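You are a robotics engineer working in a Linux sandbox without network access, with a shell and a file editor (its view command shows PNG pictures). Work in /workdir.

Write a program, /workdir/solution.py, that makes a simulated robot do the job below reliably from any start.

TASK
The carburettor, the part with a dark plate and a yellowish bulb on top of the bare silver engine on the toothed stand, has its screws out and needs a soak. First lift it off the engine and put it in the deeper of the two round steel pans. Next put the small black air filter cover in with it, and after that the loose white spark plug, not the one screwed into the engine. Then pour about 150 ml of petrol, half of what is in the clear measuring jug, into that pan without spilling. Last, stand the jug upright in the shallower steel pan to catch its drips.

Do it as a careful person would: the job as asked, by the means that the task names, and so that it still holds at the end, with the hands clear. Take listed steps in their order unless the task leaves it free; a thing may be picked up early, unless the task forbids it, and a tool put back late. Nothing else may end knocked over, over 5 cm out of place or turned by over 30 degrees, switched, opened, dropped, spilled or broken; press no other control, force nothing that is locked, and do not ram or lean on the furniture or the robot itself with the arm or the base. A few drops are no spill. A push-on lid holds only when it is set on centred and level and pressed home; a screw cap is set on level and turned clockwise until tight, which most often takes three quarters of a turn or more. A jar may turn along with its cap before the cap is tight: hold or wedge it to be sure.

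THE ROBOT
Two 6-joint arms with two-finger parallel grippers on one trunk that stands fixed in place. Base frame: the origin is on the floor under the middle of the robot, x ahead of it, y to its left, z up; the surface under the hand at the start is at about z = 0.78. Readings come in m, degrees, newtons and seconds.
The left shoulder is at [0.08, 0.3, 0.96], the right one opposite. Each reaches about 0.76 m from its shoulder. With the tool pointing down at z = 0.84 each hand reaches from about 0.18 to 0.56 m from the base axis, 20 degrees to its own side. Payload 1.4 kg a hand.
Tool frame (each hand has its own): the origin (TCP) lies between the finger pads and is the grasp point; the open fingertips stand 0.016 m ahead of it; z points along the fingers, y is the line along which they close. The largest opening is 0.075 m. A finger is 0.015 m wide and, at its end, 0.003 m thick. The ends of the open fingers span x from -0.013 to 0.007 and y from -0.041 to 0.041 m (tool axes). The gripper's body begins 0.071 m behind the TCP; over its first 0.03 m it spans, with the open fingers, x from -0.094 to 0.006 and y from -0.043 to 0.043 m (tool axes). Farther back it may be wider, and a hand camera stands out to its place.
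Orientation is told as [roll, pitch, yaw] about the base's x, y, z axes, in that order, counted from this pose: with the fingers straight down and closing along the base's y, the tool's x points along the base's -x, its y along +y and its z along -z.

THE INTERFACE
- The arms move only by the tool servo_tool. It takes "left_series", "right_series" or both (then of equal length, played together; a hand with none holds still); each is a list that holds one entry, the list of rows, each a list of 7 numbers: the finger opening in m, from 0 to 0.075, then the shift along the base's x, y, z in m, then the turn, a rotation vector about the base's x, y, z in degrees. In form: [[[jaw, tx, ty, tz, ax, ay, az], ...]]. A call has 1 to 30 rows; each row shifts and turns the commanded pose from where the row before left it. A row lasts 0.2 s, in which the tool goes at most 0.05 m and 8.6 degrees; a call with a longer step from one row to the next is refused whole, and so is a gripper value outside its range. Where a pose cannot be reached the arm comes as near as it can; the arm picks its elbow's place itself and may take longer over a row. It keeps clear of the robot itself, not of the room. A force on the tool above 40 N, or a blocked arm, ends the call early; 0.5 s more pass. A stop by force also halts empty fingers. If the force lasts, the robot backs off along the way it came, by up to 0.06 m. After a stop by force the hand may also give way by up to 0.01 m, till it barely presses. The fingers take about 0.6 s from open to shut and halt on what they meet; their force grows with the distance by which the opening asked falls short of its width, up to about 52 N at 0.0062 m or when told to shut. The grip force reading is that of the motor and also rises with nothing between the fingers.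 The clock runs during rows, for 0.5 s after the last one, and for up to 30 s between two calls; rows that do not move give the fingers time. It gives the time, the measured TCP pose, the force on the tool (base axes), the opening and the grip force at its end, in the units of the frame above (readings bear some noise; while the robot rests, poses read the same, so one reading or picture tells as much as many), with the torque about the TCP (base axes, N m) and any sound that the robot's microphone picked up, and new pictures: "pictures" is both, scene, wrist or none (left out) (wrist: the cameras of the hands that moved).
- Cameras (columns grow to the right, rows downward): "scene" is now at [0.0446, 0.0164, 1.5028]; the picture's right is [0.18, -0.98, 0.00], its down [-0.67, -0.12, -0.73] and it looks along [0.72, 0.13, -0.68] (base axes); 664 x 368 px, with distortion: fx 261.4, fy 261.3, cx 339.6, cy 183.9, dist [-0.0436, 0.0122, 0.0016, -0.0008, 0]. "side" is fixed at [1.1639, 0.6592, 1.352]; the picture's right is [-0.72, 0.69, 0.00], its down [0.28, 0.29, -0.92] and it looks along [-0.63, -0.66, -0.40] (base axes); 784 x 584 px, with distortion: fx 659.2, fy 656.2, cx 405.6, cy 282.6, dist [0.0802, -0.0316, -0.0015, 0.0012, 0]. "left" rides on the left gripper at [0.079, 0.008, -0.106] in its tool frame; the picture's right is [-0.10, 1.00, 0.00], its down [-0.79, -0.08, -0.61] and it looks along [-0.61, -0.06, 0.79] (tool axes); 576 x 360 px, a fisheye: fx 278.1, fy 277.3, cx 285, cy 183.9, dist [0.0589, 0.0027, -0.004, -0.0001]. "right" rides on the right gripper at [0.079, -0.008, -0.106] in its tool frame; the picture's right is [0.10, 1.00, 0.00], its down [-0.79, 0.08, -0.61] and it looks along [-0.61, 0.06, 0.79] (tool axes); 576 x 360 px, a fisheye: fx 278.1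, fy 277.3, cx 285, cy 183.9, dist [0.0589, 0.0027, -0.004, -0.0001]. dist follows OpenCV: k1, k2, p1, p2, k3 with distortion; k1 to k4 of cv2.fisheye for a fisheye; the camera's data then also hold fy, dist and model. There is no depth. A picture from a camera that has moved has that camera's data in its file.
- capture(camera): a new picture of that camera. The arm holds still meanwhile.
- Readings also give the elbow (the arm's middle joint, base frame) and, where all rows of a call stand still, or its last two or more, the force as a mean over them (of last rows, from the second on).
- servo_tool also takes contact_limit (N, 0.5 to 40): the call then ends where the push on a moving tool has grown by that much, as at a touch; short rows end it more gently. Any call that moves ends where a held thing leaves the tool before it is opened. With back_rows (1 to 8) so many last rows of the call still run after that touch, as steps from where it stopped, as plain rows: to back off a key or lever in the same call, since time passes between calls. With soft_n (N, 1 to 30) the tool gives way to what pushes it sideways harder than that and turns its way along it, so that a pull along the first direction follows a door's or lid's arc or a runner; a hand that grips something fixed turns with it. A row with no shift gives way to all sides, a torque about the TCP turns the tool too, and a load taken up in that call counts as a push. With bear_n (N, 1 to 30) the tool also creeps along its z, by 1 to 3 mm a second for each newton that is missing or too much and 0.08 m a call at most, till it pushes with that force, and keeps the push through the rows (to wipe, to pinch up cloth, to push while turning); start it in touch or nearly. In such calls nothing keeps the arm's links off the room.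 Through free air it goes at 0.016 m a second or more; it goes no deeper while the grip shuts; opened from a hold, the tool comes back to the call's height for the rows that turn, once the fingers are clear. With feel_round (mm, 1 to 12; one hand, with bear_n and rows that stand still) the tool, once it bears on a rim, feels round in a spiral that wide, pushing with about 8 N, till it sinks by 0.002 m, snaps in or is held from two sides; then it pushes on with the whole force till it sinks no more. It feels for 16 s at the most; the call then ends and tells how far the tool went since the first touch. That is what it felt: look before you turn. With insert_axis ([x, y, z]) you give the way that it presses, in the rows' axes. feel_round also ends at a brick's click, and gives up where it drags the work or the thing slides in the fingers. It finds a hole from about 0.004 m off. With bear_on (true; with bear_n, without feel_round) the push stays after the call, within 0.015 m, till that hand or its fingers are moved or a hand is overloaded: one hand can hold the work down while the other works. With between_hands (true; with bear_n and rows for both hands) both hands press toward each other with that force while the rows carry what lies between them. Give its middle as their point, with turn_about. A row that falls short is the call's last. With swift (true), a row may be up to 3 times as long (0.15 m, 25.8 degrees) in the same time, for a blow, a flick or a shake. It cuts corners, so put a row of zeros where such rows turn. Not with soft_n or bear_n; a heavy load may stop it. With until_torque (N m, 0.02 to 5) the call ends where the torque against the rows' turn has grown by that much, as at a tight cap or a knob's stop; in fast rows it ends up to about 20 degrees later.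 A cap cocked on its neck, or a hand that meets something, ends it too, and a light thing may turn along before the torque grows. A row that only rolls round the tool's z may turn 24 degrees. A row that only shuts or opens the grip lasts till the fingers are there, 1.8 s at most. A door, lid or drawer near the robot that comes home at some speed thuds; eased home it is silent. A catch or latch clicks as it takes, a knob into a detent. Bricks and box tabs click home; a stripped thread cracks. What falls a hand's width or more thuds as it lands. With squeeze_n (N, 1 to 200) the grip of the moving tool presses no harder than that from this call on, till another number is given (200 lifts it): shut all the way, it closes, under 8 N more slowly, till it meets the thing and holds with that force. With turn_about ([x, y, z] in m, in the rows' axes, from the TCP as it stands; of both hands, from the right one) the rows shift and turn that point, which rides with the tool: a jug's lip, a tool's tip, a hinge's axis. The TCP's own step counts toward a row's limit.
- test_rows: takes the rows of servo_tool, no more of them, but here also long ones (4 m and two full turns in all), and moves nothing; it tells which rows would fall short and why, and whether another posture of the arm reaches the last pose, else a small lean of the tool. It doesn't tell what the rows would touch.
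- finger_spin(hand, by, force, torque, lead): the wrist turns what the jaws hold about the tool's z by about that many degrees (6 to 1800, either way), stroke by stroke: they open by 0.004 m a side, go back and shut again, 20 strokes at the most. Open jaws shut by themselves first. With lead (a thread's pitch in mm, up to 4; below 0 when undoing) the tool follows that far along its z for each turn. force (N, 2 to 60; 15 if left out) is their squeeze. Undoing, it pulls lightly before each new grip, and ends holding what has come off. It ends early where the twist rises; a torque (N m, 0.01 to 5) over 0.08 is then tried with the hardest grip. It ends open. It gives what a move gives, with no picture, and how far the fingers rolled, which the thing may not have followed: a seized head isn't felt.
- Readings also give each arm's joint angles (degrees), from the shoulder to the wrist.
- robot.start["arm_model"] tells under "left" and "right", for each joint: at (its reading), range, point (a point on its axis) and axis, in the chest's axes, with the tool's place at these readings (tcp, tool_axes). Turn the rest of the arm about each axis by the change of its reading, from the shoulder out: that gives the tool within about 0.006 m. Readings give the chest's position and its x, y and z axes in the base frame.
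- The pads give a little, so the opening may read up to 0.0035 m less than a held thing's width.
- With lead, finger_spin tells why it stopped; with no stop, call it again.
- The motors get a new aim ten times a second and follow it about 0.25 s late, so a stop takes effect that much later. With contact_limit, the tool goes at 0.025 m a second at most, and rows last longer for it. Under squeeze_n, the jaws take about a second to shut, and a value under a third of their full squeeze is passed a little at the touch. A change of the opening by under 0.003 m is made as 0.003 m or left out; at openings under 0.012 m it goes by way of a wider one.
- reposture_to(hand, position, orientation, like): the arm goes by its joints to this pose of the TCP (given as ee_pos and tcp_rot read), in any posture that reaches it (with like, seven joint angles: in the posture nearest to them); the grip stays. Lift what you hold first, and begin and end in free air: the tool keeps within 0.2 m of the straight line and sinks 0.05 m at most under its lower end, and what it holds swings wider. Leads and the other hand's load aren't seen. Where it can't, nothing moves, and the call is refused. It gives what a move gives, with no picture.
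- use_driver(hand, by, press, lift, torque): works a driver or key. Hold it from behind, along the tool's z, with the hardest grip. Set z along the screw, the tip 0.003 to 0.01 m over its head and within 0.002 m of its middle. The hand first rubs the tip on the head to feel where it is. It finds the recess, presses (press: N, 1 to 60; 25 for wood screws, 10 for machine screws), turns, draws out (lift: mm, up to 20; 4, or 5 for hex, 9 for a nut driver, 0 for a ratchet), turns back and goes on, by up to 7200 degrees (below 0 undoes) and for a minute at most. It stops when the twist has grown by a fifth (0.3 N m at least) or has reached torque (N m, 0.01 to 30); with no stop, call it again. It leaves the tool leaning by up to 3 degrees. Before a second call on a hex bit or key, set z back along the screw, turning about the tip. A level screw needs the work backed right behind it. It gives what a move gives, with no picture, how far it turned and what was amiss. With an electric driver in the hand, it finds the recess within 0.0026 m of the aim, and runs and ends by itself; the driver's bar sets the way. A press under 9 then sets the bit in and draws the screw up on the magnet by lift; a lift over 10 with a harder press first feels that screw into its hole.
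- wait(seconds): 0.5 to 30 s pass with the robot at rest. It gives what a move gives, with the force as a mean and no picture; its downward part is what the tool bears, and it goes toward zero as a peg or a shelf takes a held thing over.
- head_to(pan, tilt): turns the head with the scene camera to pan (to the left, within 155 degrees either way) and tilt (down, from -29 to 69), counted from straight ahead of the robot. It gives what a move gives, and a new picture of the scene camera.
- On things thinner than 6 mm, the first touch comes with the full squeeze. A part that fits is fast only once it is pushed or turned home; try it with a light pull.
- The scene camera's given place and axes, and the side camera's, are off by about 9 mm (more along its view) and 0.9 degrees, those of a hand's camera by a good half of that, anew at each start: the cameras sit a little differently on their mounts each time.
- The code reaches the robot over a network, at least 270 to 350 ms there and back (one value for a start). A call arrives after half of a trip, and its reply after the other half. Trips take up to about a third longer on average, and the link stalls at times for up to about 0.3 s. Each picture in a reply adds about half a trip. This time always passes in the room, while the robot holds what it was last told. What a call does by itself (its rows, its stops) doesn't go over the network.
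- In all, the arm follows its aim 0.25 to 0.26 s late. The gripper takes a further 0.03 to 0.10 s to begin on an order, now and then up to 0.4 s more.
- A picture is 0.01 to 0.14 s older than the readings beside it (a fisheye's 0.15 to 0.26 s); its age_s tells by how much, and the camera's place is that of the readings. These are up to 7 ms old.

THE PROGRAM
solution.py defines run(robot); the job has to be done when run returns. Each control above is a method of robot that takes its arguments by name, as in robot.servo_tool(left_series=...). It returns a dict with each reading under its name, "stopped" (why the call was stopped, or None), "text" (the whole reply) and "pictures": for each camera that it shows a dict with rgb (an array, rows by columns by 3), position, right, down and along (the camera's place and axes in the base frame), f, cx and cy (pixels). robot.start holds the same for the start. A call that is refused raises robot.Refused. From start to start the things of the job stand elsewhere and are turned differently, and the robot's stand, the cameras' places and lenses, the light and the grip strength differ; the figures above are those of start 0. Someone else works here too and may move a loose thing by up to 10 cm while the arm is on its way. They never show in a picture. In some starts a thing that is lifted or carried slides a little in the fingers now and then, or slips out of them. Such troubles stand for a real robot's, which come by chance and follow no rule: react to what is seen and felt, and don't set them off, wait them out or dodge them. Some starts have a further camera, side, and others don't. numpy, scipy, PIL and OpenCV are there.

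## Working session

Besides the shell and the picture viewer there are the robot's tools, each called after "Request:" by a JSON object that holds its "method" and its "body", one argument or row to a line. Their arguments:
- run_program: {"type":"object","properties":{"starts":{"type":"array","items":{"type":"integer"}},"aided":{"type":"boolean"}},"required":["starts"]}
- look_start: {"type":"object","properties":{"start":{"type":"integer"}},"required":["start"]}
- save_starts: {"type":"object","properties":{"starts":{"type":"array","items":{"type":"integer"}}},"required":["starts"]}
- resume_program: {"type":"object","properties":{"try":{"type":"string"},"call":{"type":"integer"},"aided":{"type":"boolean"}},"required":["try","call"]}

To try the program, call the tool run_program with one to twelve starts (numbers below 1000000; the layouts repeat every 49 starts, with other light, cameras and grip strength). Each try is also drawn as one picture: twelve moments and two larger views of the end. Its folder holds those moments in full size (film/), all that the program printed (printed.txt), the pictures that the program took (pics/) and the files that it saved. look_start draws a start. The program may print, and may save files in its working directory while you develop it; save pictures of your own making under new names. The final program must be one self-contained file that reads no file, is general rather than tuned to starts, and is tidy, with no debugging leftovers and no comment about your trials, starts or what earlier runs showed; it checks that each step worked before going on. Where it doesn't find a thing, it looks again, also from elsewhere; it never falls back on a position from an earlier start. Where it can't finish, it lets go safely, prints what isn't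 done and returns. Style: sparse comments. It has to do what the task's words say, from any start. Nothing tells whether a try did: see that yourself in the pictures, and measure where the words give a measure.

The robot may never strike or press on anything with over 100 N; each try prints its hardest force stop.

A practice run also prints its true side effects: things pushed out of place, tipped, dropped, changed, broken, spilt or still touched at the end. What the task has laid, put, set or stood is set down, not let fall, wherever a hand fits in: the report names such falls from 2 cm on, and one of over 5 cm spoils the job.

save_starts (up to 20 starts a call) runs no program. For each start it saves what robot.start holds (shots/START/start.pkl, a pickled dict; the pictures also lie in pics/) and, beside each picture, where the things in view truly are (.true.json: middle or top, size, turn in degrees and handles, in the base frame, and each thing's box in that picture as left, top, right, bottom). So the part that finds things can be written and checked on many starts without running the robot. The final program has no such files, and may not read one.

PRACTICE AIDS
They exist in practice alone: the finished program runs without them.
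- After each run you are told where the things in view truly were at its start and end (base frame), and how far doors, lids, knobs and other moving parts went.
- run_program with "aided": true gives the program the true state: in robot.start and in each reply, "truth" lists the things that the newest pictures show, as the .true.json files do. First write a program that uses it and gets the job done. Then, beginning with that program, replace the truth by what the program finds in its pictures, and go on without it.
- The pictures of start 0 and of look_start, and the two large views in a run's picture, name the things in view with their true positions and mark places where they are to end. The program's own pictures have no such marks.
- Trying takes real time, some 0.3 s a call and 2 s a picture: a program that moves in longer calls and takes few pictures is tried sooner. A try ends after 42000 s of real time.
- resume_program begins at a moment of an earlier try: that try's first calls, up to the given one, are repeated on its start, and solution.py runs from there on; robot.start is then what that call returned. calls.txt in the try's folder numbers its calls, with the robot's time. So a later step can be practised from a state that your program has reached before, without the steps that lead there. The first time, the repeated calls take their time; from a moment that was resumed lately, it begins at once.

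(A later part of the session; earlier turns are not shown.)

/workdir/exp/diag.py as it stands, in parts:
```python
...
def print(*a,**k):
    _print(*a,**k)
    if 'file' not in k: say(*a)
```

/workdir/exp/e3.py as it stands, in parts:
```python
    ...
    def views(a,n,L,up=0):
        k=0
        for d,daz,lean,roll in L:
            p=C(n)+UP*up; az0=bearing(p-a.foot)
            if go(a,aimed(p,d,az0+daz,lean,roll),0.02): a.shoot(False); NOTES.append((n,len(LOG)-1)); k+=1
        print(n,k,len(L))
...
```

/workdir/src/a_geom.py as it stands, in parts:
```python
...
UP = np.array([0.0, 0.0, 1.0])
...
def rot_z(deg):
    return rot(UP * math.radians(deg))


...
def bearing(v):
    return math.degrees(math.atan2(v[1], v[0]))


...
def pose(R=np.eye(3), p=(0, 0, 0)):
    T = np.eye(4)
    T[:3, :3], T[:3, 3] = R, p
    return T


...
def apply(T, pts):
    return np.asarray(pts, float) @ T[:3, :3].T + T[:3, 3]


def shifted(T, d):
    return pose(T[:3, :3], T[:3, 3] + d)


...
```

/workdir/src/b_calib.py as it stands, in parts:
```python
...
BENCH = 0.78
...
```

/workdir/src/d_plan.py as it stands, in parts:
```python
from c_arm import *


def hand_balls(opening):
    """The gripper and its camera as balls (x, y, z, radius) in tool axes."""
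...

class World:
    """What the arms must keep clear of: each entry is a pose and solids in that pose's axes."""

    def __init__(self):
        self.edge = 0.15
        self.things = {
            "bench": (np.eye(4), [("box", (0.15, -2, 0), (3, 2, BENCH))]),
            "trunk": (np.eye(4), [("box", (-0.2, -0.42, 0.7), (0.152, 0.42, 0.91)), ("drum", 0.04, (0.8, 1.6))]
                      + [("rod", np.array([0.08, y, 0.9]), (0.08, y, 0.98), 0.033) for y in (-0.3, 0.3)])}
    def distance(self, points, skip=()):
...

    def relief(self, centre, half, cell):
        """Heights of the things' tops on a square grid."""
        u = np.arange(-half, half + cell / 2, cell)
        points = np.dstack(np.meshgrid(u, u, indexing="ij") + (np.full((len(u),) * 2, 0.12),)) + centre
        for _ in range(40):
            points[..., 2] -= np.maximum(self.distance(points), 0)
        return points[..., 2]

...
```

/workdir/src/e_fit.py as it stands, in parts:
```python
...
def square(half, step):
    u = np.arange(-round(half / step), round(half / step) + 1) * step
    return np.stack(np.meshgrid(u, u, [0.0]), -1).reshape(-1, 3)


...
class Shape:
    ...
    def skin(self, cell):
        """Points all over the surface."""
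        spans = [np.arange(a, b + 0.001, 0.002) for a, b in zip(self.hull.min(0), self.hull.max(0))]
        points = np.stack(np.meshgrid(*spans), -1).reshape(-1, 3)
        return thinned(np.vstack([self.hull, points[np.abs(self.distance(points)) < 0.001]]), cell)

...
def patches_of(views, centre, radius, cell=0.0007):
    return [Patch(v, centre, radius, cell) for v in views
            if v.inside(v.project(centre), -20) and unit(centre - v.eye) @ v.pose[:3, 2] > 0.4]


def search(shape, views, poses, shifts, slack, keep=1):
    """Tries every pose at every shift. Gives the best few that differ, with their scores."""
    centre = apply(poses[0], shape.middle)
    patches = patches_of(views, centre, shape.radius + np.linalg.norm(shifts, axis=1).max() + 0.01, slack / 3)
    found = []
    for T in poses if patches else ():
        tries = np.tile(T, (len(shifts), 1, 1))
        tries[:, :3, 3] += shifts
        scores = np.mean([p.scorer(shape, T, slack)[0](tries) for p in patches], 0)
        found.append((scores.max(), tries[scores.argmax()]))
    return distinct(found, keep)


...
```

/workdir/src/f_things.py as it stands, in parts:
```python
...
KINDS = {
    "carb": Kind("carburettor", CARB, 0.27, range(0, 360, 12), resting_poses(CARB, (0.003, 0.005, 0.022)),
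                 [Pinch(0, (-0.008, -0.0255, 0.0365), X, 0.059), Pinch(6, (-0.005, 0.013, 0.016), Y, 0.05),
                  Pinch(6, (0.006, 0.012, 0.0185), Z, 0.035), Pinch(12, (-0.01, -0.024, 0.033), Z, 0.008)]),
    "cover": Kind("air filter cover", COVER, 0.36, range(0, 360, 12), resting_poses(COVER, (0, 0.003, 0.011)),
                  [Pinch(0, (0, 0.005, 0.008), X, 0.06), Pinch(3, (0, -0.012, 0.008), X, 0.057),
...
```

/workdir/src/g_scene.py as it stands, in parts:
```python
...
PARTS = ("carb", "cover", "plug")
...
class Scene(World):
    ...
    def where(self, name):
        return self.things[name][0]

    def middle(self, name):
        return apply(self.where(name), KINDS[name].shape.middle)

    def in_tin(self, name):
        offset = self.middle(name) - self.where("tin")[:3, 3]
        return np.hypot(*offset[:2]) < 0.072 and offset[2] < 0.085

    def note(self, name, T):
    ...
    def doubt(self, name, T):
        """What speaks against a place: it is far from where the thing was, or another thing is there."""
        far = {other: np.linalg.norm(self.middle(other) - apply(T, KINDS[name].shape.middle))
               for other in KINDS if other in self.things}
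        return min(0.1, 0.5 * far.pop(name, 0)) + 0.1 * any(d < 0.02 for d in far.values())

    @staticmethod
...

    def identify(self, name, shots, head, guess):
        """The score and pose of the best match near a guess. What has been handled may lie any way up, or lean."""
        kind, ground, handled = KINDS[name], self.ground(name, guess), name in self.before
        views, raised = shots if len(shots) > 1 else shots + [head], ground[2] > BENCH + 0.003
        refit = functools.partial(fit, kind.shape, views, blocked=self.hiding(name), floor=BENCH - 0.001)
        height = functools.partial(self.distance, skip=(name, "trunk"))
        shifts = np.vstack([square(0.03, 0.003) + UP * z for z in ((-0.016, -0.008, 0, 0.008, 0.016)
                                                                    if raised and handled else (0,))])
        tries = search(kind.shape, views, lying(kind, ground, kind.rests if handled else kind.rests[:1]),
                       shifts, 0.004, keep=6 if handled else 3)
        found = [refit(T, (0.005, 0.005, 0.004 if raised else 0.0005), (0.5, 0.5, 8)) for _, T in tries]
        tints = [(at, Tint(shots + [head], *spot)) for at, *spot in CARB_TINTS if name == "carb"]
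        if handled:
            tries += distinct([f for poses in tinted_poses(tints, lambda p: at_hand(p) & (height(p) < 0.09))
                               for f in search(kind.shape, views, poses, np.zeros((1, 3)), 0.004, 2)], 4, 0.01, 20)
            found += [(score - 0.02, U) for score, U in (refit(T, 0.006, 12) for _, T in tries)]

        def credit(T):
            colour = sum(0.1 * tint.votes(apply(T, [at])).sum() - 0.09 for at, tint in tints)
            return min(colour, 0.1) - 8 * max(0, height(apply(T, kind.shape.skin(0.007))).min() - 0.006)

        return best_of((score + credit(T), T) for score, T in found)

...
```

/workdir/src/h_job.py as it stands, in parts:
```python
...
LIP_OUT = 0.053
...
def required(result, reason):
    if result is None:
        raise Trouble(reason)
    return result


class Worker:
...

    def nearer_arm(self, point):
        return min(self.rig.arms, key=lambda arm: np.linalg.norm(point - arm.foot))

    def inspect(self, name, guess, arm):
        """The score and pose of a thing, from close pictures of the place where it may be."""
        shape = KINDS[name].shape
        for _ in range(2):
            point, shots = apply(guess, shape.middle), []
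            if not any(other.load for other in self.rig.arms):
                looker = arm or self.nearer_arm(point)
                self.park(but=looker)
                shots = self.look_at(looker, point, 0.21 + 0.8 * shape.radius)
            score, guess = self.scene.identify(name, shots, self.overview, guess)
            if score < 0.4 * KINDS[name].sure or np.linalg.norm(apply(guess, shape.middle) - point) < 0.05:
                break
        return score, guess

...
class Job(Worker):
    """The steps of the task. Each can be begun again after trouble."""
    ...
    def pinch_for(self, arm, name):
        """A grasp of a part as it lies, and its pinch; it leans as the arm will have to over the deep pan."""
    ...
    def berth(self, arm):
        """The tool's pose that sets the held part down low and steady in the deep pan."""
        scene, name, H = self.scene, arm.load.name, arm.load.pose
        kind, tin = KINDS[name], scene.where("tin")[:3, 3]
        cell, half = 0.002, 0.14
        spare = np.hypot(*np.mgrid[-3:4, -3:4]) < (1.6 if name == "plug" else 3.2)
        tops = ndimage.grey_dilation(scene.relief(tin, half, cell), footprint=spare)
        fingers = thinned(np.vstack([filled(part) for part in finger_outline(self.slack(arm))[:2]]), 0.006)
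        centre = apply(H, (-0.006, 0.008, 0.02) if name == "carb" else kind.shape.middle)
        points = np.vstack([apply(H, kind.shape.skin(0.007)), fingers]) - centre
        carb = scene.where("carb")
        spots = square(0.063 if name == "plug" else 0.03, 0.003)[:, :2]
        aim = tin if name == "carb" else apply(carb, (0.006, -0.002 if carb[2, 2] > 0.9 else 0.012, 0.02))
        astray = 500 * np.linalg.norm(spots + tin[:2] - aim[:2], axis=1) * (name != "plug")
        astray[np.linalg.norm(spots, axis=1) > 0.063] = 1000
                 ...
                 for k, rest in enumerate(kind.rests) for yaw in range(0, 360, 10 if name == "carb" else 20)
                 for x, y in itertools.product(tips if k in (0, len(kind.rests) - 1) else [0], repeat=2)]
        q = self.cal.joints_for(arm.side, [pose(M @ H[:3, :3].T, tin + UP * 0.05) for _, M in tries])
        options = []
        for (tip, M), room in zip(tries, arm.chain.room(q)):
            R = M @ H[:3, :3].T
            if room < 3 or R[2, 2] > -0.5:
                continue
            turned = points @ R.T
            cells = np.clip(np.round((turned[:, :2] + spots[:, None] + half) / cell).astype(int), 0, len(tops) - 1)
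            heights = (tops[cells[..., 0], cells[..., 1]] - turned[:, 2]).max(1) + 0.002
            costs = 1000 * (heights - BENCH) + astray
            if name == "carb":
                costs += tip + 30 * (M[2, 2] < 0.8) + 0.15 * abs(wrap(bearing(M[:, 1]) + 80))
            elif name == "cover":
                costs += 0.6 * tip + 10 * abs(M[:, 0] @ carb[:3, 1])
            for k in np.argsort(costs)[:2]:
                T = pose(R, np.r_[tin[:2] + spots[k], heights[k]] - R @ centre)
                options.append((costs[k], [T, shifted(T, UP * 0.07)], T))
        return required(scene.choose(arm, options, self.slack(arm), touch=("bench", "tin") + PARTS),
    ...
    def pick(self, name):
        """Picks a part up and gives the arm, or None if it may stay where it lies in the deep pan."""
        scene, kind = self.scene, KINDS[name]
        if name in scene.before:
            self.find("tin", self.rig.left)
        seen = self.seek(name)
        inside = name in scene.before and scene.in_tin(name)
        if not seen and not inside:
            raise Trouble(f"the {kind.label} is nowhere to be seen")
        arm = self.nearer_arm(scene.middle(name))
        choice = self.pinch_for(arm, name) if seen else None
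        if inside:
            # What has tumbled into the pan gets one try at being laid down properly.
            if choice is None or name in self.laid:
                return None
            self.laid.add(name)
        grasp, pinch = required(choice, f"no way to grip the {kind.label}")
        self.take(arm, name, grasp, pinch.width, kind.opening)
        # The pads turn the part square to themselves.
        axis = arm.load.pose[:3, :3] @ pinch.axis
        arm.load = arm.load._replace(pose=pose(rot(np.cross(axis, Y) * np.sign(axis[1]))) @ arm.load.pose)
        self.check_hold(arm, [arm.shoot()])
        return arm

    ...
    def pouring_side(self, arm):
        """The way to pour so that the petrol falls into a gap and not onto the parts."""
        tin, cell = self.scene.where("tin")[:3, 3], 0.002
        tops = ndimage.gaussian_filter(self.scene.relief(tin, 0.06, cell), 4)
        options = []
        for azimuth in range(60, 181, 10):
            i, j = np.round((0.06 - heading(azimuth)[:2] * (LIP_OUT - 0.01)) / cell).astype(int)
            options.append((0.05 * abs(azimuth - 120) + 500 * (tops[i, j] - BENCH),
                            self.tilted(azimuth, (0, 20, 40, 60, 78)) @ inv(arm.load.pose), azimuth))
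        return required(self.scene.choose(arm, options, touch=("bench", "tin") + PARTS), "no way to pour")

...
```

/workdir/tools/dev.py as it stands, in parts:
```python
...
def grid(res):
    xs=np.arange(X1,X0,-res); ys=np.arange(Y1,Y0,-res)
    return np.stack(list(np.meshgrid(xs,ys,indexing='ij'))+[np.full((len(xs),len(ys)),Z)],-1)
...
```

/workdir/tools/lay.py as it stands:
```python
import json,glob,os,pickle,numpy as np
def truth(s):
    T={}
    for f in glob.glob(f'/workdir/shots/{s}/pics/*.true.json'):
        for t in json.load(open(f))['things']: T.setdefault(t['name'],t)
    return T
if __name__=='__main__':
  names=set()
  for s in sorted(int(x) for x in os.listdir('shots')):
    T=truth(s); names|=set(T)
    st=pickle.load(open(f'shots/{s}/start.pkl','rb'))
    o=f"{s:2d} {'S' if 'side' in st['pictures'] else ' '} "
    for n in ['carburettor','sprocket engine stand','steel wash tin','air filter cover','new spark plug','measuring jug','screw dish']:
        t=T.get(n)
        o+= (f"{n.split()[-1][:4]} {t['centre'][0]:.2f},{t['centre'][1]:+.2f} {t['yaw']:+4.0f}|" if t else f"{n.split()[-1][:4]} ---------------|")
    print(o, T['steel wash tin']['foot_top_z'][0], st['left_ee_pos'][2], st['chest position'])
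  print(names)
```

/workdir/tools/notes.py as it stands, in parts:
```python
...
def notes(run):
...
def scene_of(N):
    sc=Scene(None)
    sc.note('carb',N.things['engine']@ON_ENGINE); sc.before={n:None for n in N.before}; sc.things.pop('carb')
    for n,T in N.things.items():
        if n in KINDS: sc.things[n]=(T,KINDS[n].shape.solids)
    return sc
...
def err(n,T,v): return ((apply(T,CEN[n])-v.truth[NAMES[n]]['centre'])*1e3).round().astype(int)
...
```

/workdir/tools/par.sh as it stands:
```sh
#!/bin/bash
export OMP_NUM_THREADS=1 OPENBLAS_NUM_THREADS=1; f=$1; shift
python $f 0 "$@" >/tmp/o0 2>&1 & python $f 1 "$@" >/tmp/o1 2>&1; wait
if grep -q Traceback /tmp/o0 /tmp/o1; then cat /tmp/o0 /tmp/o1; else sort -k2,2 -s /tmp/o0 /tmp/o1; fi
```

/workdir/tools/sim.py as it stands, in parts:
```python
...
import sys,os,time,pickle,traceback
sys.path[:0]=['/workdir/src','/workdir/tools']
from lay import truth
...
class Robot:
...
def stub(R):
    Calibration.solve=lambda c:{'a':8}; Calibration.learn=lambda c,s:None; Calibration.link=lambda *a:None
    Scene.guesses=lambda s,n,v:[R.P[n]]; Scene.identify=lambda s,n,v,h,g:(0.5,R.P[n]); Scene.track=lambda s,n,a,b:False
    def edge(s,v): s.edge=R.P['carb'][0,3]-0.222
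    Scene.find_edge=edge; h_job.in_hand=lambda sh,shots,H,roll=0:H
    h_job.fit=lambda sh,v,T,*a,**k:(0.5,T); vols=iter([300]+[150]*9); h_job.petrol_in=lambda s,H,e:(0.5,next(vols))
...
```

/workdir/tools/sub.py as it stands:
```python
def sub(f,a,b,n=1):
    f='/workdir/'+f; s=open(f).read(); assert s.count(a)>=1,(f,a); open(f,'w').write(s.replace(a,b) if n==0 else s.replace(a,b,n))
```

View /workdir/v/m.png

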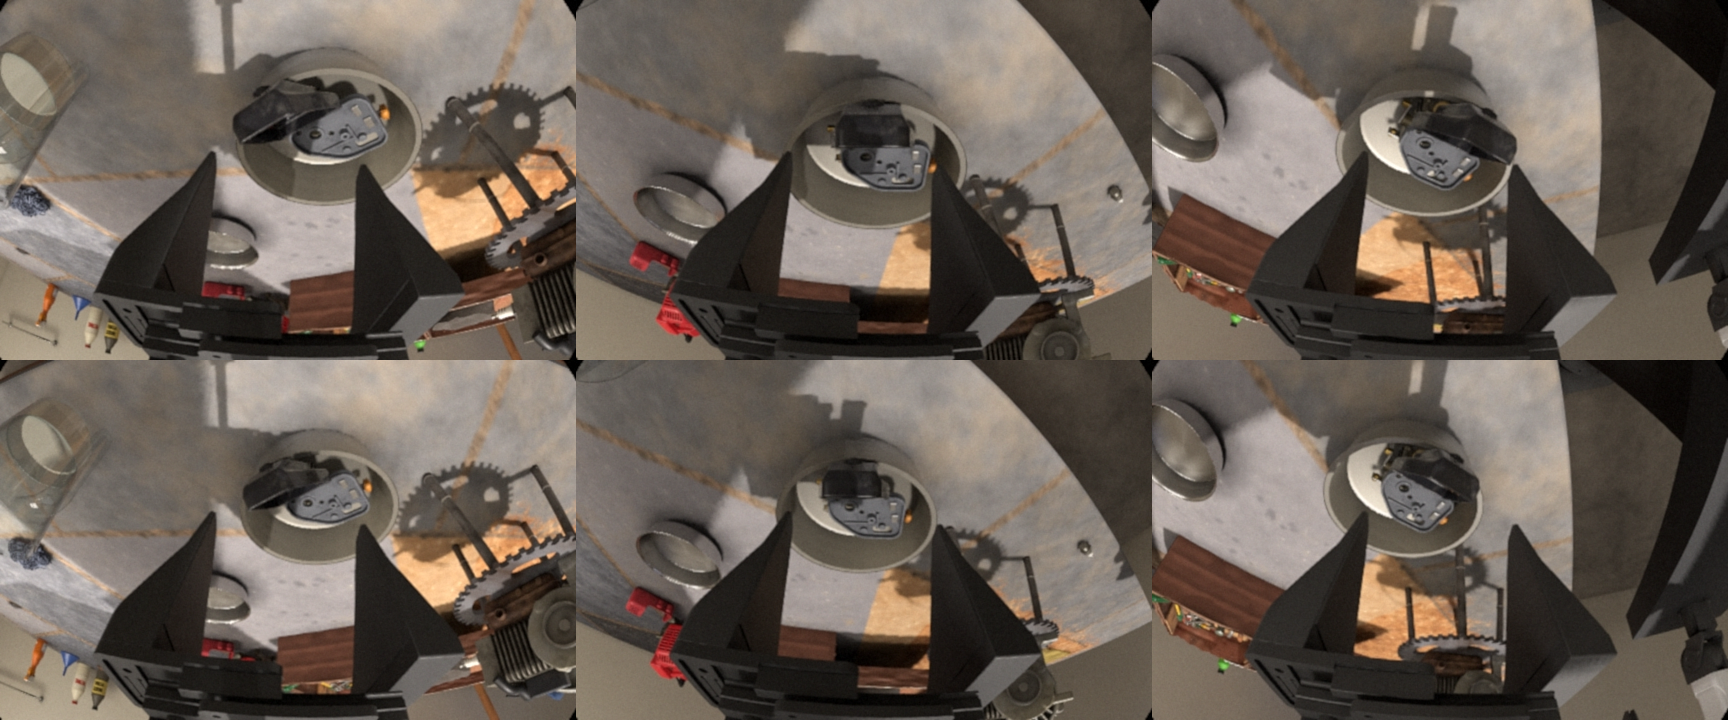

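```bash
cd /workdir; cp -r src old/src_023; cat > /tmp/e1.py <<'E'
import sys; sys.path[:0]=['/workdir/tools']
from sub import sub
sub('src/d_plan.py','''    def relief(self, centre, half, cell):
        """Heights of the things' tops on a square grid."""
        u = np.arange(-half, half + cell / 2, cell)
        points = np.dstack(np.meshgrid(u, u, indexing="ij") + (np.full((len(u),) * 2, 0.12),)) + centre
        for _ in range(40):
            points[..., 2] -= np.maximum(self.distance(points), 0)
''','''    def relief(self, centre, half, skip=()):
        """Heights of the things' tops on a square grid."""
        u = np.arange(-half, half + CELL / 2, CELL)
        points = np.dstack(np.meshgrid(u, u, indexing="ij") + (np.full((len(u),) * 2, 0.12),)) + centre
        for _ in range(40):
            points[..., 2] -= np.maximum(self.distance(points, skip), 0)
''')
sub('src/d_plan.py','''from c_arm import *

''','''from c_arm import *
CELL = 0.002

''')
sub('src/d_plan.py','''class World:''','''def resting_heights(relief, points, spots):
    """How high a thing with these points lies at each spot; spots count from the middle of the relief."""
    cells = np.round((points[:, :2] + spots[:, None, :2]) / CELL).astype(int) + len(relief) // 2
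    return (relief[tuple(np.moveaxis(cells.clip(0, len(relief) - 1), -1, 0))] - points[:, 2]).max(1)


class World:''')
sub('src/h_job.py','''        cell, half = 0.002, 0.14
''','')
sub('src/h_job.py','scene.relief(tin, half, cell)','scene.relief(tin, 0.14)')
sub('src/h_job.py','''            turned = points @ R.T
            cells = np.clip(np.round((turned[:, :2] + spots[:, None] + half) / cell).astype(int), 0, len(tops) - 1)
            heights = (tops[cells[..., 0], cells[..., 1]] - turned[:, 2]).max(1) + 0.002
''','''            heights = resting_heights(tops, points @ R.T, spots) + 0.002
''')
sub('src/h_job.py','''        tin, cell = self.scene.where("tin")[:3, 3], 0.002
        tops = ndimage.gaussian_filter(self.scene.relief(tin, 0.06, cell), 4)
''','''        tops = ndimage.gaussian_filter(self.scene.relief(self.scene.where("tin")[:3, 3], 0.06), 4)
''')
sub('src/h_job.py','(LIP_OUT - 0.01)) / cell)','(LIP_OUT - 0.01)) / CELL)')
sub('src/e_fit.py','''    """Tries every pose at every shift. Gives the best few that differ, with their scores."""
    centre = apply(poses[0], shape.middle)
    patches = patches_of(views, centre, shape.radius + np.linalg.norm(shifts, axis=1).max() + 0.01, slack / 3)
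    found = []
    for T in poses if patches else ():
        tries = np.tile(T, (len(shifts), 1, 1))
        tries[:, :3, 3] += shifts
''','''    """Tries every pose at every shift, or at its own shifts. Gives the best few that differ, with their scores."""
    centre = apply(poses[0], shape.middle)
    patches = patches_of(views, centre, shape.radius + np.linalg.norm(shifts, axis=-1).max() + 0.01, slack / 3)
    found = []
    for T, own in zip(poses if patches else (), np.broadcast_to(shifts, (len(poses),) + shifts.shape[-2:])):
        tries = np.tile(T, (len(own), 1, 1))
        tries[:, :3, 3] += own
''')
sub('src/g_scene.py','''        return min(0.1, 0.5 * far.pop(name, 0)) + 0.1 * any(d < 0.02 for d in far.values())
''','''        strayed = min(0.1, 0.5 * far.pop(name, 0))
        among_parts = bool(self.before) and name not in self.before and far.get("tin", 1) < 0.085
        return strayed + 0.1 * any(d < 0.02 for d in far.values()) + 0.3 * among_parts
''')
sub('src/g_scene.py','''    def identify(self, name''','''    def propped(self, name, views, ground):
        """The best matches among the poses, any way up, in which a thing lies on what is near it."""
        shape, spots = KINDS[name].shape, square(0.044, 0.004)
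        tops = self.relief(ground, 0.11, (name, "trunk"))
        poses = [pose(R, ground + UP * 0.04 - R @ shape.middle)
                 for R in Rotation.random(900, random_state=0).as_matrix()]
        rises = [resting_heights(tops, apply(T, shape.skin(0.007)) - ground * (1, 1, 0), spots) for T in poses]
        return search(shape, views, poses, spots + np.minimum(rises, 0.06)[..., None] * UP, 0.005, keep=8)

    def identify(self, name''')
sub('src/g_scene.py','''            found += [(score - 0.02, U)''','''            if self.distance(ground, (name, "bench", "trunk")) < 0.05:
                tries += self.propped(name, views, ground)
            found += [(score - 0.02, U)''')
E
python /tmp/e1.py; grep -n "CELL" src/*.py | head; cat > /tmp/t2.py <<'E'
import sys,time; sys.path[:0]=['/workdir/tools','/workdir/src']
from notes import *
c,N=notes('023_start115')
for n in N:
    if n.what=='identify' and n.name in n.before:
        sc=scene_of(n); t=time.time()
        s,T=sc.identify(n.name,n.views[:-1],n.views[-1],n.T)
        print(n.name,f'old {n.out[0]:.2f}',err(n.name,n.out[1],n.views[0]),f'new {s:.2f}',err(n.name,T,n.views[0]),f'tilt {math.degrees(math.acos(T[2,2])):.0f} {time.time()-t:.0f}s',flush=True)
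E
OMP_NUM_THREADS=1 python /tmp/t2.py
```

```text
src/d_plan.py:2:CELL = 0.002
src/d_plan.py:61:    cells = np.round((points[:, :2] + spots[:, None, :2]) / CELL).astype(int) + len(relief) // 2
src/d_plan.py:86:        u = np.arange(-half, half + CELL / 2, CELL)
src/h_job.py:470:            i, j = np.round((0.06 - heading(azimuth)[:2] * (LIP_OUT - 0.01)) / CELL).astype(int)
cover old 0.22 [  4  33 -46] new 0.29 [-1  2 -1] tilt 134 17s
cover old 0.21 [ 20  19 -40] new 0.26 [ 5  3 -9] tilt 135 18s
cover old 0.18 [-162  516  -43] new 0.18 [-162  516  -43] tilt 130 6s
cover old 0.10 [145 398 -37] new 0.10 [145 398 -37] tilt 107 6s
cover old 0.21 [ 21  22 -39] new 0.28 [-2  3  0] tilt 134 17s
cover old 0.21 [183 244 -22] new 0.32 [178 230  33] tilt 86 13s
cover old 0.09 [156 383 -47] new 0.09 [156 383 -47] tilt 14 6s
cover old 0.26 [ 4 -6 -2] new 0.31 [-2  1  2] tilt 134 19s
cover old 0.12 [150 391 -47] new 0.12 [150 391 -47] tilt 149 5s
cover old 0.09 [269 267 -19] new 0.09 [269 267 -19] tilt 91 4s
plug old 0.22 [-13 -10  27] new 0.22 [-13 -10  27] tilt 67 10s
plug old 0.25 [-11  -9  22] new 0.25 [-11  -9  22] tilt 90 10s
plug old 0.24 [ 56 -30   6] new 0.24 [ 56 -30   6] tilt 86 10s
plug old 0.10 [-134  341    2] new 0.10 [-134  341    2] tilt 60 3s
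```

```bash
cd /workdir; python - <<'E'
import sys; sys.path[:0]=['/workdir/tools']
from sub import sub
sub('src/g_scene.py','''if self.distance(ground, (name, "bench", "trunk")) < 0.05:''','''if np.linalg.norm(ground - self.middle("tin")) < 0.125:''')
E
cat tools/sim.py | head -70
```

```text
"""offline planning check: perfect servo, perception from truth. usage: par.sh tools/sim.py [starts]"""
import sys,os,time,pickle,traceback
sys.path[:0]=['/workdir/src','/workdir/tools']
from lay import truth
import h_job,g_scene
from h_job import *
np.set_printoptions(precision=3,suppress=True,linewidth=170)
NAMES={'carb':'carburettor','cover':'air filter cover','plug':'new spark plug','tin':'steel wash tin','dish':'screw dish','jug':'measuring jug'}
class Robot:
    class Refused(Exception): pass
    def __init__(s,k):
        s.start=pickle.load(open(f'/workdir/shots/{k}/start.pkl','rb')); T=truth(k); s.now=dict(s.start)
        s.P={n:pose(rot_z(T[m]['yaw']),T[m]['centre'][:2]+[T[m]['foot_top_z'][0]]) for n,m in NAMES.items()}
        s.P['jug']=s.P['jug']@pose(p=[-0.0155,0,0]); s.P['plug']=shifted(s.P['plug'],UP*0.009)@pose(rot(Y*np.pi/2))
        s.ch={h:Kinematics(s.start['arm_model'][h],pose(np.eye(3),s.start['chest position'])) for h in SIDES}
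        s.cmd={h:s.ch[h].home.copy() for h in SIDES}; s.T=dict(s.cmd); s.held={}; s.rows=s.calls=s.pics=0; s.notes=[]
    def servo_tool(s,**kw):
        h='left' if 'left_series' in kw else 'right'; far=False; s.calls+=1
        for r in kw[h+'_series'][0]:
            assert np.linalg.norm(r[1:4])<=0.05 and np.linalg.norm(r[4:])<=8.6 and 0<=r[0]<=0.075,r
            s.rows+=1; C=s.cmd[h]; s.cmd[h]=C=pose(rot(np.radians(r[4:]))@C[:3,:3],C[:3,3]+r[1:4]); q=s.ch[h].solve(C)
            if np.isnan(q).any() or (q<s.ch[h].low).any() or (q>s.ch[h].high).any(): far=True; continue
            s.T[h]=C; s.now[h+'_joint angles']=np.insert(np.degrees(q),2,0).tolist(); s.now[h+'_ee_pos']=C[:3,3].tolist()
            s.now[h+'_tcp_rot']=Rotation.from_matrix(C[:3,:3]@DOWN_POSE).as_euler('xyz',degrees=True).tolist()
            if r[0]==0 and h not in s.held:
                n=min(s.P,key=lambda n:KINDS[n].shape.distance(apply(inv(s.P[n]),C[:3,3])))
                s.held[h]=(n,inv(C)@s.P[n]); s.now[h+'_width']=s.w if n in PARTS else .0096
            elif r[0]>0:
                if h in s.held:
                    n=s.held.pop(h)[0]; ref=s.P['tin' if n!='jug' else 'dish']; d=(apply(s.P[n],KINDS[n].shape.middle)-ref[:3,3])*1e3
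                    s.notes.append(f"{n}@{d[0]:.0f},{d[1]:.0f},{d[2]:.0f} y{bearing(s.P[n][:3,0 if n!='plug' else 2]):.0f} t{math.degrees(math.acos(min(1,s.P[n][2,2]))):.0f} r{s.ch[h].room(q):.0f}")
                s.now[h+'_width']=r[0]
            if h in s.held: s.P[s.held[h][0]]=C@s.held[h][1]
        if far: s.notes.append('FAR'); s.cmd[h]=s.T[h].copy()
        return dict(s.now,**({'x out of reach':1} if far else {}))
    def capture(s,camera): s.pics+=1; return dict(pictures=s.start['pictures'])
    def head_to(s,**kw): s.pics+=1; return dict(s.now)
    def wait(s,**kw): return dict(s.now)
def stub(R):
    Calibration.solve=lambda c:{'a':8}; Calibration.learn=lambda c,s:None; Calibration.link=lambda *a:None
    Scene.guesses=lambda s,n,v:[R.P[n]]; Scene.identify=lambda s,n,v,h,g:(0.5,R.P[n]); Scene.track=lambda s,n,a,b:False
    def edge(s,v): s.edge=R.P['carb'][0,3]-0.222
    Scene.find_edge=edge; h_job.in_hand=lambda sh,shots,H,roll=0:H
    h_job.fit=lambda sh,v,T,*a,**k:(0.5,T); vols=iter([300]+[150]*9); h_job.petrol_in=lambda s,H,e:(0.5,next(vols))
_pf=Job.pinch_for
def pf(s,arm,n):
    o=_pf(s,arm,n)
    if o is not None:
        T=s.scene.where(n)@o[0]; ax=inv(o[0])[:3,:3]@o[1].axis
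        s.rig.robot.w=o[1].width; s.rig.robot.notes.append(f"<{n} p{o[1].cost} lean{math.degrees(math.atan2(-T[2,0],-T[2,2])):.0f} roll{math.degrees(math.asin(T[2,1])):.0f} off{math.degrees(math.acos(min(1,abs(ax[1])))):.0f}>")
    return o
Job.pinch_for=pf
if __name__=='__main__':
    starts=[int(x) for x in sys.argv[2:]] or sorted(int(x) for x in os.listdir('/workdir/shots'))
    for k in starts[int(sys.argv[1])::2]:
        R=Robot(k); stub(R); t=time.process_time(); h_job.print=lambda s:R.notes.append('|'+s+'|')
        try: run(R)
        except Exception: print(traceback.format_exc())
        print(f's {k:2d} cpu {time.process_time()-t:.0f} calls {R.calls} rows {R.rows} pics {R.pics}',' ; '.join(R.notes),flush=True)
```

```bash
cd /workdir; cat > tools/anyw.py <<'E'
"""can a part be picked up and berthed from random places/rests? par.sh tools/anyw.py"""
import sys; sys.path[:0]=['/workdir/tools','/workdir/src']
from sim import *
import collections
half=int(sys.argv[1]); rng=np.random.default_rng(half); cnt=collections.Counter()
for k in [int(x) for x in sorted(os.listdir('/workdir/shots'),key=int)][half::2]:
    R=Robot(k); stub(R); job=Job(R); sc=job.scene
    for n in KINDS: sc.note(n,R.P[n])
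    sc.edge=R.P['carb'][0,3]-0.222
    tin=R.P['tin'][:3,3]
    for name in PARTS:
        sc.before[name]=None; src=R.P[name][:3,3]; kind=KINDS[name]
        for rep in range(3):
            for _ in range(200):
                g=src+rng.random()*(tin-src)+rng.normal(0,0.05,3); g[2]=BENCH
                r=rng.choice([0,0,len(kind.rests)-1,rng.integers(len(kind.rests))])
                T=pose(rot_z(rng.uniform(0,360)),g)@kind.rests[r]
                if g[0]>sc.edge+0.01 and sc.distance(apply(T,kind.shape.skin(0.007)),(name,'bench','trunk')).min()>0.002 and np.hypot(*(g-tin)[:2])>0.08: break
            sc.note(name,T); t=time.time()
            near=job.nearer_arm(sc.middle(name)); far=[a for a in job.rig.arms if a is not near][0]
            ok=job.pinch_for(near,name) is not None
            ok2=ok or job.pinch_for(far,name) is not None
            cnt[name,ok,ok2]+=1
            if not ok: print('s',k,name,'rest',r,f'tilt {math.degrees(math.acos(T[2,2])):.0f}',g[:2].round(2),'yaw',round(bearing(T[:3,0])),'other',ok2,'gap',round(1e3*sc.distance(apply(T,kind.shape.skin(0.007)),(name,'bench','trunk')).min()),'engine',np.hypot(*(g-sc.where('engine')[:3,3])[:2]).round(2),'foot',np.hypot(*(g-near.foot)[:2]).round(2),flush=True)
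        sc.note(name,shifted(pose(rot_z(190),tin),UP*(0.005 if name=='carb' else 0.042)))
print('z z',sorted(cnt.items()))
E
time bash tools/par.sh tools/anyw.py
```

```text
s 0 carb rest 16 tilt 180 [0.59 0.09] yaw 143 other False gap 23 engine 0.08 foot 0.57
s 0 carb rest 13 tilt 103 [0.62 0.17] yaw 14 other False gap 4 engine 0.06 foot 0.58
s 0 carb rest 16 tilt 180 [0.61 0.15] yaw -116 other False gap 4 engine 0.05 foot 0.57
s 0 cover rest 0 tilt 0 [0.59 0.04] yaw -96 other False gap 31 engine 0.13 foot 0.59
s 1 carb rest 0 tilt 0 [0.47 0.12] yaw -71 other False gap 31 engine 0.02 foot 0.45
s 1 cover rest 8 tilt 138 [0.45 0.26] yaw -100 other False gap 23 engine 0.14 foot 0.39
s 10 carb rest 0 tilt 0 [0.34 0.06] yaw -175 other False gap 35 engine 0.13 foot 0.37
s 10 carb rest 16 tilt 180 [0.4  0.07] yaw 84 other False gap 4 engine 0.07 foot 0.41
s 10 cover rest 0 tilt 0 [0.47 0.12] yaw -151 other False gap 33 engine 0.01 foot 0.45
s 10 plug rest 0 tilt 90 [0.42 0.19] yaw -121 other False gap 35 engine 0.09 foot 0.37
s 11 carb rest 16 tilt 180 [0.55 0.1 ] yaw -41 other False gap 5 engine 0.08 foot 0.53
s 11 carb rest 16 tilt 180 [0.52 0.15] yaw -59 other False gap 19 engine 0.02 foot 0.48
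s 11 cover rest 7 tilt 138 [0.41 0.13] yaw -152 other False gap 17 engine 0.11 foot 0.39
s 11 cover rest 0 tilt 0 [0.46 0.24] yaw -60 other False gap 6 engine 0.09 foot 0.41
s 11 plug rest 0 tilt 90 [0.41 0.17] yaw 84 other False gap 6 engine 0.1 foot 0.37
s 12 carb rest 15 tilt 117 [0.48 0.19] yaw 101 other False gap 10 engine 0.03 foot 0.44
s 12 carb rest 7 tilt 82 [0.54 0.07] yaw 164 other False gap 9 engine 0.1 foot 0.53
s 12 carb rest 16 tilt 180 [0.52 0.15] yaw -141 other False gap 26 engine 0.02 foot 0.48
s 12 cover rest 5 tilt 113 [0.51 0.13] yaw 31 other False gap 35 engine 0.04 foot 0.48
s 12 cover rest 2 tilt 90 [0.45 0.23] yaw 142 other False gap 24 engine 0.09 foot 0.4
s 12 cover rest 9 tilt 180 [0.5  0.05] yaw -45 other False gap 3 engine 0.11 foot 0.5
s 12 plug rest 0 tilt 90 [0.48 0.  ] yaw -29 other False gap 7 engine 0.16 foot 0.52
s 13 carb rest 5 tilt 55 [0.51 0.18] yaw -118 other False gap 29 engine 0.04 foot 0.47
s 13 carb rest 0 tilt 0 [0.46 0.22] yaw 126 other False gap 4 engine 0.05 foot 0.41
s 13 plug rest 0 tilt 90 [0.5  0.08] yaw -151 other False gap 21 engine 0.14 foot 0.49
s 14 carb rest 3 tilt 49 [0.52 0.12] yaw -72 other False gap 6 engine 0.06 foot 0.49
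s 15 carb rest 10 tilt 90 [0.46 0.02] yaw -84 other True gap 9 engine 0.09 foot 0.49
s 15 cover rest 0 tilt 0 [0.42 0.14] yaw -19 other False gap 23 engine 0.04 foot 0.4
s 15 plug rest 0 tilt 90 [ 0.4  -0.01] yaw -142 other False gap 15 engine 0.14 foot 0.44
s 16 carb rest 16 tilt 180 [0.46 0.09] yaw 156 other False gap 5 engine 0.07 foot 0.45
s 16 carb rest 0 tilt 0 [0.44 0.15] yaw -48 other False gap 30 engine 0.03 foot 0.4
s 16 cover rest 0 tilt 0 [0.42 0.24] yaw -61 other False gap 17 engine 0.09 foot 0.37
s 16 cover rest 0 tilt 0 [0.51 0.13] yaw 139 other False gap 4 engine 0.06 foot 0.48
s 16 plug rest 0 tilt 90 [0.4  0.05] yaw 143 other False gap 7 engine 0.12 foot 0.42
s 16 plug rest 0 tilt 90 [0.44 0.04] yaw -78 other False gap 13 engine 0.13 foot 0.46
s 17 carb rest 4 tilt 50 [0.52 0.15] yaw -137 other False gap 28 engine 0.02 foot 0.48
s 17 carb rest 16 tilt 180 [0.56 0.04] yaw 158 other False gap 16 engine 0.14 foot 0.57
s 17 cover rest 6 tilt 113 [0.52 0.29] yaw -17 other False gap 21 engine 0.12 foot 0.46
s 17 cover rest 3 tilt 90 [0.5  0.17] yaw -16 other False gap 28 engine 0.01 foot 0.45
s 17 plug rest 0 tilt 90 [0.47 0.25] yaw 120 other False gap 57 engine 0.09 foot 0.41
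s 18 carb rest 16 tilt 180 [0.41 0.15] yaw -147 other False gap 8 engine 0.05 foot 0.38
s 18 cover rest 9 tilt 180 [0.42 0.15] yaw 144 other False gap 27 engine 0.04 foot 0.39
s 19 carb rest 0 tilt 0 [0.45 0.21] yaw -174 other False gap 6 engine 0.04 foot 0.4
s 19 cover rest 0 tilt 0 [0.37 0.12] yaw -117 other True gap 17 engine 0.1 foot 0.36
s 19 plug rest 0 tilt 90 [0.46 0.13] yaw -124 other False gap 44 engine 0.03 foot 0.44
s 2 carb rest 16 tilt 180 [0.47 0.23] yaw 163 other False gap 22 engine 0.07 foot 0.42
s 2 cover rest 0 tilt 0 [0.49 0.23] yaw 142 other False gap 15 engine 0.07 foot 0.43
s 2 cover rest 9 tilt 180 [0.4  0.13] yaw -166 other False gap 21 engine 0.12 foot 0.38
s 20 carb rest 16 tilt 180 [0.42 0.12] yaw -41 other True gap 23 engine 0.1 foot 0.4
s 20 cover rest 1 tilt 90 [0.51 0.15] yaw -42 other False gap 40 engine 0.02 foot 0.47
s 20 cover rest 9 tilt 180 [0.49 0.25] yaw 42 other False gap 10 engine 0.09 foot 0.43
s 21 carb rest 0 tilt 0 [0.47 0.11] yaw 86 other False gap 7 engine 0.09 foot 0.45
s 21 cover rest 8 tilt 138 [0.57 0.01] yaw 21 other False gap 14 engine 0.1 foot 0.58
s 21 cover rest 0 tilt 0 [0.52 0.1 ] yaw -7 other False gap 25 engine 0.04 foot 0.51
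s 23 cover rest 6 tilt 113 [0.39 0.13] yaw 87 other False gap 15 engine 0.07 foot 0.37
s 23 cover rest 9 tilt 180 [0.38 0.05] yaw -128 other True gap 5 engine 0.13 foot 0.41
s 23 plug rest 0 tilt 90 [0.42 0.1 ] yaw -1 other False gap 14 engine 0.07 foot 0.42
s 23 plug rest 0 tilt 90 [0.36 0.17] yaw 39 other False gap 9 engine 0.1 foot 0.33
s 24 cover rest 0 tilt 0 [0.46 0.15] yaw 54 other False gap 40 engine 0.02 foot 0.43
s 24 plug rest 0 tilt 90 [0.39 0.17] yaw 123 other False gap 12 engine 0.07 foot 0.35
s 25 carb rest 9 tilt 90 [0.54 0.2 ] yaw -125 other False gap 15 engine 0.05 foot 0.49
s 25 carb rest 11 tilt 102 [0.46 0.17] yaw 108 other False gap 2 engine 0.05 foot 0.42
s 25 carb rest 0 tilt 0 [0.43 0.13] yaw 59 other False gap 3 engine 0.09 foot 0.41
s 25 cover rest 9 tilt 180 [0.46 0.14] yaw 17 other False gap 15 engine 0.06 foot 0.43
s 26 carb rest 16 tilt 180 [0.48 0.2 ] yaw -167 other False gap 9 engine 0.04 foot 0.43
s 26 carb rest 0 tilt 0 [0.4  0.16] yaw 138 other False gap 22 engine 0.06 foot 0.36
s 26 cover rest 9 tilt 180 [0.46 0.12] yaw 176 other False gap 12 engine 0.05 foot 0.44
s 27 carb rest 11 tilt 102 [0.54 0.12] yaw 88 other False gap 12 engine 0.05 foot 0.51
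s 27 cover rest 0 tilt 0 [0.58 0.11] yaw -144 other False gap 28 engine 0.05 foot 0.55
s 27 cover rest 3 tilt 90 [0.56 0.2 ] yaw -130 other False gap 7 engine 0.04 foot 0.51
s 28 carb rest 0 tilt 0 [0.59 0.23] yaw 169 other False gap 23 engine 0.03 foot 0.53
s 28 carb rest 10 tilt 90 [0.65 0.12] yaw -177 other False gap 33 engine 0.13 foot 0.62
s 28 carb rest 0 tilt 0 [0.49 0.21] yaw 134 other False gap 17 engine 0.07 foot 0.44
s 28 cover rest 9 tilt 180 [0.54 0.21] yaw 17 other False gap 28 engine 0.02 foot 0.48
s 28 cover rest 6 tilt 113 [0.67 0.1 ] yaw 90 other False gap 38 engine 0.16 foot 0.64
s 29 carb rest 15 tilt 117 [0.52 0.17] yaw 37 other False gap 20 engine 0.04 foot 0.48
s 29 carb rest 6 tilt 74 [0.55 0.19] yaw 36 other False gap 11 engine 0.05 foot 0.5
s 29 plug rest 0 tilt 90 [0.42 0.2 ] yaw 40 other False gap 32 engine 0.09 foot 0.37
s 3 carb rest 0 tilt 0 [0.46 0.14] yaw 135 other False gap 23 engine 0.02 foot 0.43
s 3 carb rest 0 tilt 0 [0.47 0.19] yaw 102 other False gap 28 engine 0.03 foot 0.42
s 3 cover rest 8 tilt 138 [0.43 0.22] yaw 15 other False gap 28 engine 0.06 foot 0.38
s 3 cover rest 2 tilt 90 [0.51 0.14] yaw 106 other False gap 8 engine 0.06 foot 0.48
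s 3 plug rest 0 tilt 90 [0.37 0.15] yaw 130 other False gap 26 engine 0.09 foot 0.35
s 30 carb rest 14 tilt 111 [0.59 0.18] yaw 172 other False gap 13 engine 0.09 foot 0.55
s 30 cover rest 0 tilt 0 [0.43 0.12] yaw 2 other False gap 14 engine 0.09 foot 0.41
s 30 plug rest 0 tilt 90 [0.44 0.03] yaw 60 other False gap 18 engine 0.15 foot 0.47
s 31 carb rest 9 tilt 90 [0.51 0.05] yaw 175 other False gap 7 engine 0.07 foot 0.51
s 32 carb rest 0 tilt 0 [ 0.59 -0.03] yaw -114 other False gap 27 engine 0.14 foot 0.59
s 32 carb rest 16 tilt 180 [0.6 0. ] yaw 104 other False gap 22 engine 0.12 foot 0.61
s 32 cover rest 0 tilt 0 [0.57 0.16] yaw 78 other False gap 17 engine 0.05 foot 0.52
s 33 carb rest 0 tilt 0 [0.4  0.16] yaw 95 other False gap 6 engine 0.06 foot 0.37
s 33 carb rest 0 tilt 0 [0.47 0.08] yaw -126 other False gap 8 engine 0.08 foot 0.47
s 33 carb rest 13 tilt 103 [0.58 0.12] yaw 27 other False gap 14 engine 0.13 foot 0.55
s 33 plug rest 0 tilt 90 [0.39 0.01] yaw 48 other False gap 19 engine 0.17 foot 0.44
s 34 carb rest 3 tilt 49 [0.49 0.23] yaw -135 other False gap 28 engine 0.02 foot 0.43
s 34 carb rest 0 tilt 0 [0.5  0.03] yaw -151 other False gap 4 engine 0.18 foot 0.51
s 34 carb rest 14 tilt 111 [0.49 0.23] yaw -37 other False gap 32 engine 0.03 foot 0.43
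s 34 plug rest 0 tilt 90 [0.43 0.1 ] yaw 139 other False gap 22 engine 0.14 foot 0.42
s 35 carb rest 0 tilt 0 [0.43 0.09] yaw 35 other False gap 2 engine 0.08 foot 0.42
s 35 carb rest 0 tilt 0 [0.45 0.09] yaw 82 other False gap 15 engine 0.06 foot 0.44
s 35 cover rest 0 tilt 0 [0.49 0.13] yaw -178 other False gap 42 engine 0.02 foot 0.46
s 35 plug rest 0 tilt 90 [0.45 0.16] yaw 88 other False gap 16 engine 0.08 foot 0.41
s 36 carb rest 16 tilt 180 [0.49 0.19] yaw 77 other False gap 20 engine 0.04 foot 0.44
s 36 carb rest 0 tilt 0 [0.52 0.19] yaw 90 other False gap 17 engine 0.03 foot 0.48
s 38 carb rest 16 tilt 180 [0.57 0.01] yaw 92 other True gap 13 engine 0.11 foot 0.59
s 38 cover rest 9 tilt 180 [0.54 0.2 ] yaw -7 other False gap 24 engine 0.08 foot 0.49
s 39 cover rest 9 tilt 180 [0.48 0.14] yaw -58 other False gap 8 engine 0.04 foot 0.45
s 39 cover rest 0 tilt 0 [0.41 0.08] yaw -150 other True gap 29 engine 0.11 foot 0.41
s 39 cover rest 4 tilt 105 [0.51 0.15] yaw -21 other False gap 31 engine 0.03 foot 0.47
s 4 carb rest 0 tilt 0 [0.42 0.16] yaw 152 other False gap 3 engine 0.06 foot 0.39
s 4 carb rest 16 tilt 180 [0.38 0.05] yaw -49 other True gap 18 engine 0.1 foot 0.4
s 4 carb rest 0 tilt 0 [0.44 0.07] yaw -107 other False gap 13 engine 0.05 foot 0.45
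s 4 cover rest 3 tilt 90 [0.55 0.02] yaw -9 other True gap 31 engine 0.13 foot 0.56
s 4 cover rest 2 tilt 90 [0.42 0.08] yaw -107 other False gap 5 engine 0.05 foot 0.42
s 4 plug rest 0 tilt 90 [0.42 0.05] yaw -1 other False gap 8 engine 0.08 foot 0.44
s 5 cover rest 0 tilt 0 [0.4  0.16] yaw -56 other False gap 20 engine 0.06 foot 0.37
s 5 cover rest 0 tilt 0 [0.41 0.25] yaw -126 other False gap 28 engine 0.1 foot 0.36
s 6 carb rest 7 tilt 82 [0.57 0.13] yaw -173 other False gap 7 engine 0.04 foot 0.53
s 6 carb rest 0 tilt 0 [0.54 0.17] yaw 80 other False gap 19 engine 0.02 foot 0.5
s 6 plug rest 0 tilt 90 [0.51 0.13] yaw 172 other False gap 46 engine 0.06 foot 0.48
s 7 carb rest 16 tilt 180 [0.42 0.14] yaw -78 other False gap 7 engine 0.04 foot 0.4
s 7 carb rest 16 tilt 180 [0.44 0.1 ] yaw -109 other False gap 35 engine 0.02 foot 0.43
s 7 carb rest 0 tilt 0 [0.44 0.1 ] yaw 96 other False gap 23 engine 0.02 foot 0.43
s 7 cover rest 4 tilt 105 [0.48 0.07] yaw 149 other False gap 28 engine 0.05 foot 0.48
s 7 plug rest 0 tilt 90 [0.44 0.03] yaw -62 other False gap 5 engine 0.09 foot 0.46
s 7 plug rest 0 tilt 90 [0.36 0.08] yaw 127 other True gap 49 engine 0.1 foot 0.38
s 8 carb rest 0 tilt 0 [0.43 0.11] yaw -149 other False gap 7 engine 0.1 foot 0.41
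s 8 carb rest 16 tilt 180 [0.57 0.2 ] yaw 97 other False gap 22 engine 0.07 foot 0.52
s 8 cover rest 9 tilt 180 [0.48 0.22] yaw -20 other False gap 15 engine 0.06 foot 0.43
s 8 cover rest 0 tilt 0 [0.54 0.08] yaw -44 other False gap 24 engine 0.09 foot 0.53
s 8 plug rest 0 tilt 90 [0.46 0.1 ] yaw 139 other False gap 5 engine 0.08 foot 0.45
s 9 carb rest 0 tilt 0 [0.55 0.05] yaw -130 other False gap 36 engine 0.12 foot 0.55
s 9 carb rest 0 tilt 0 [0.53 0.08] yaw 168 other False gap 14 engine 0.08 foot 0.52
z z [(('carb', False, False), 31), (('carb', False, True), 2), (('carb', True, True), 27), (('cover', False, False), 22), (('cover', False, True), 3), (('cover', True, True), 35), (('plug', False, False), 12), (('plug', True, True), 48)]
z z [(('carb', False, False), 29), (('carb', False, True), 2), (('carb', True, True), 26), (('cover', False, False), 20), (('cover', False, True), 1), (('cover', True, True), 36), (('plug', False, False), 10), (('plug', False, True), 1), (('plug', True, True), 46)]
real	2m53.636s
user	5m12.493s
sys	0m1.037s
```

```bash
cd /workdir; python - <<'E'
import sys; sys.path[:0]=['/workdir/tools']
from sub import sub
sub('src/h_job.py','''    def nearer_arm(self, point):
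        return min(self.rig.arms, key''','''    def arms_by_reach(self, point):
        return sorted(self.rig.arms, key''')
sub('src/h_job.py','arm or self.nearer_arm(point)','arm or self.arms_by_reach(point)[0]')
sub('src/h_job.py','''        arm = self.nearer_arm(scene.middle(name))
        choice = self.pinch_for(arm, name) if seen else None
''','''        choice = next(((arm, *way) for arm in self.arms_by_reach(scene.middle(name))
                       if seen and (way := self.pinch_for(arm, name))), None)
''')
sub('src/h_job.py','        grasp, pinch = required(choice','        arm, grasp, pinch = required(choice')
E
cat > /tmp/t3.py <<'E'
import sys,time; sys.path[:0]=['/workdir/tools','/workdir/src']
from notes import *
import sim
for run,name,idx in (('023_start115','cover',2),('023_start116','carb',1)):
    c,N=notes(run)
    n=[n for n in N if n.what=='identify' and n.name==name][idx]
    sc=scene_of(n); s,T=sc.identify(n.name,n.views[:-1],n.views[-1],n.T)
    R=sim.Robot(int(run[9:])%49); job=Job(R); sc.rig=job.rig; job.scene=sc; sc.note(name,T)
    print(run,s,sc.middle(name),sc.in_tin(name),sc.where('tin')[:3,3],sc.where('engine')[:3,3])
    for arm in job.rig.arms:
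        w=job.pinch_for(arm,name); print(arm.side,w and R.notes[-1])
E
OMP_NUM_THREADS=1 python /tmp/t3.py
```

```text
023_start115 0.2858708608150482 [ 0.425 -0.107  0.847] True [ 0.485 -0.071  0.78 ] [0.508 0.162 0.78 ]
left <cover p6 lean30 roll39 off5>
right <cover p3 lean30 roll5 off0>
023_start116 0.26516649561286487 [ 0.411 -0.082  0.798] False [ 0.358 -0.174  0.78 ] [0.458 0.163 0.78 ]
left None
right None
```

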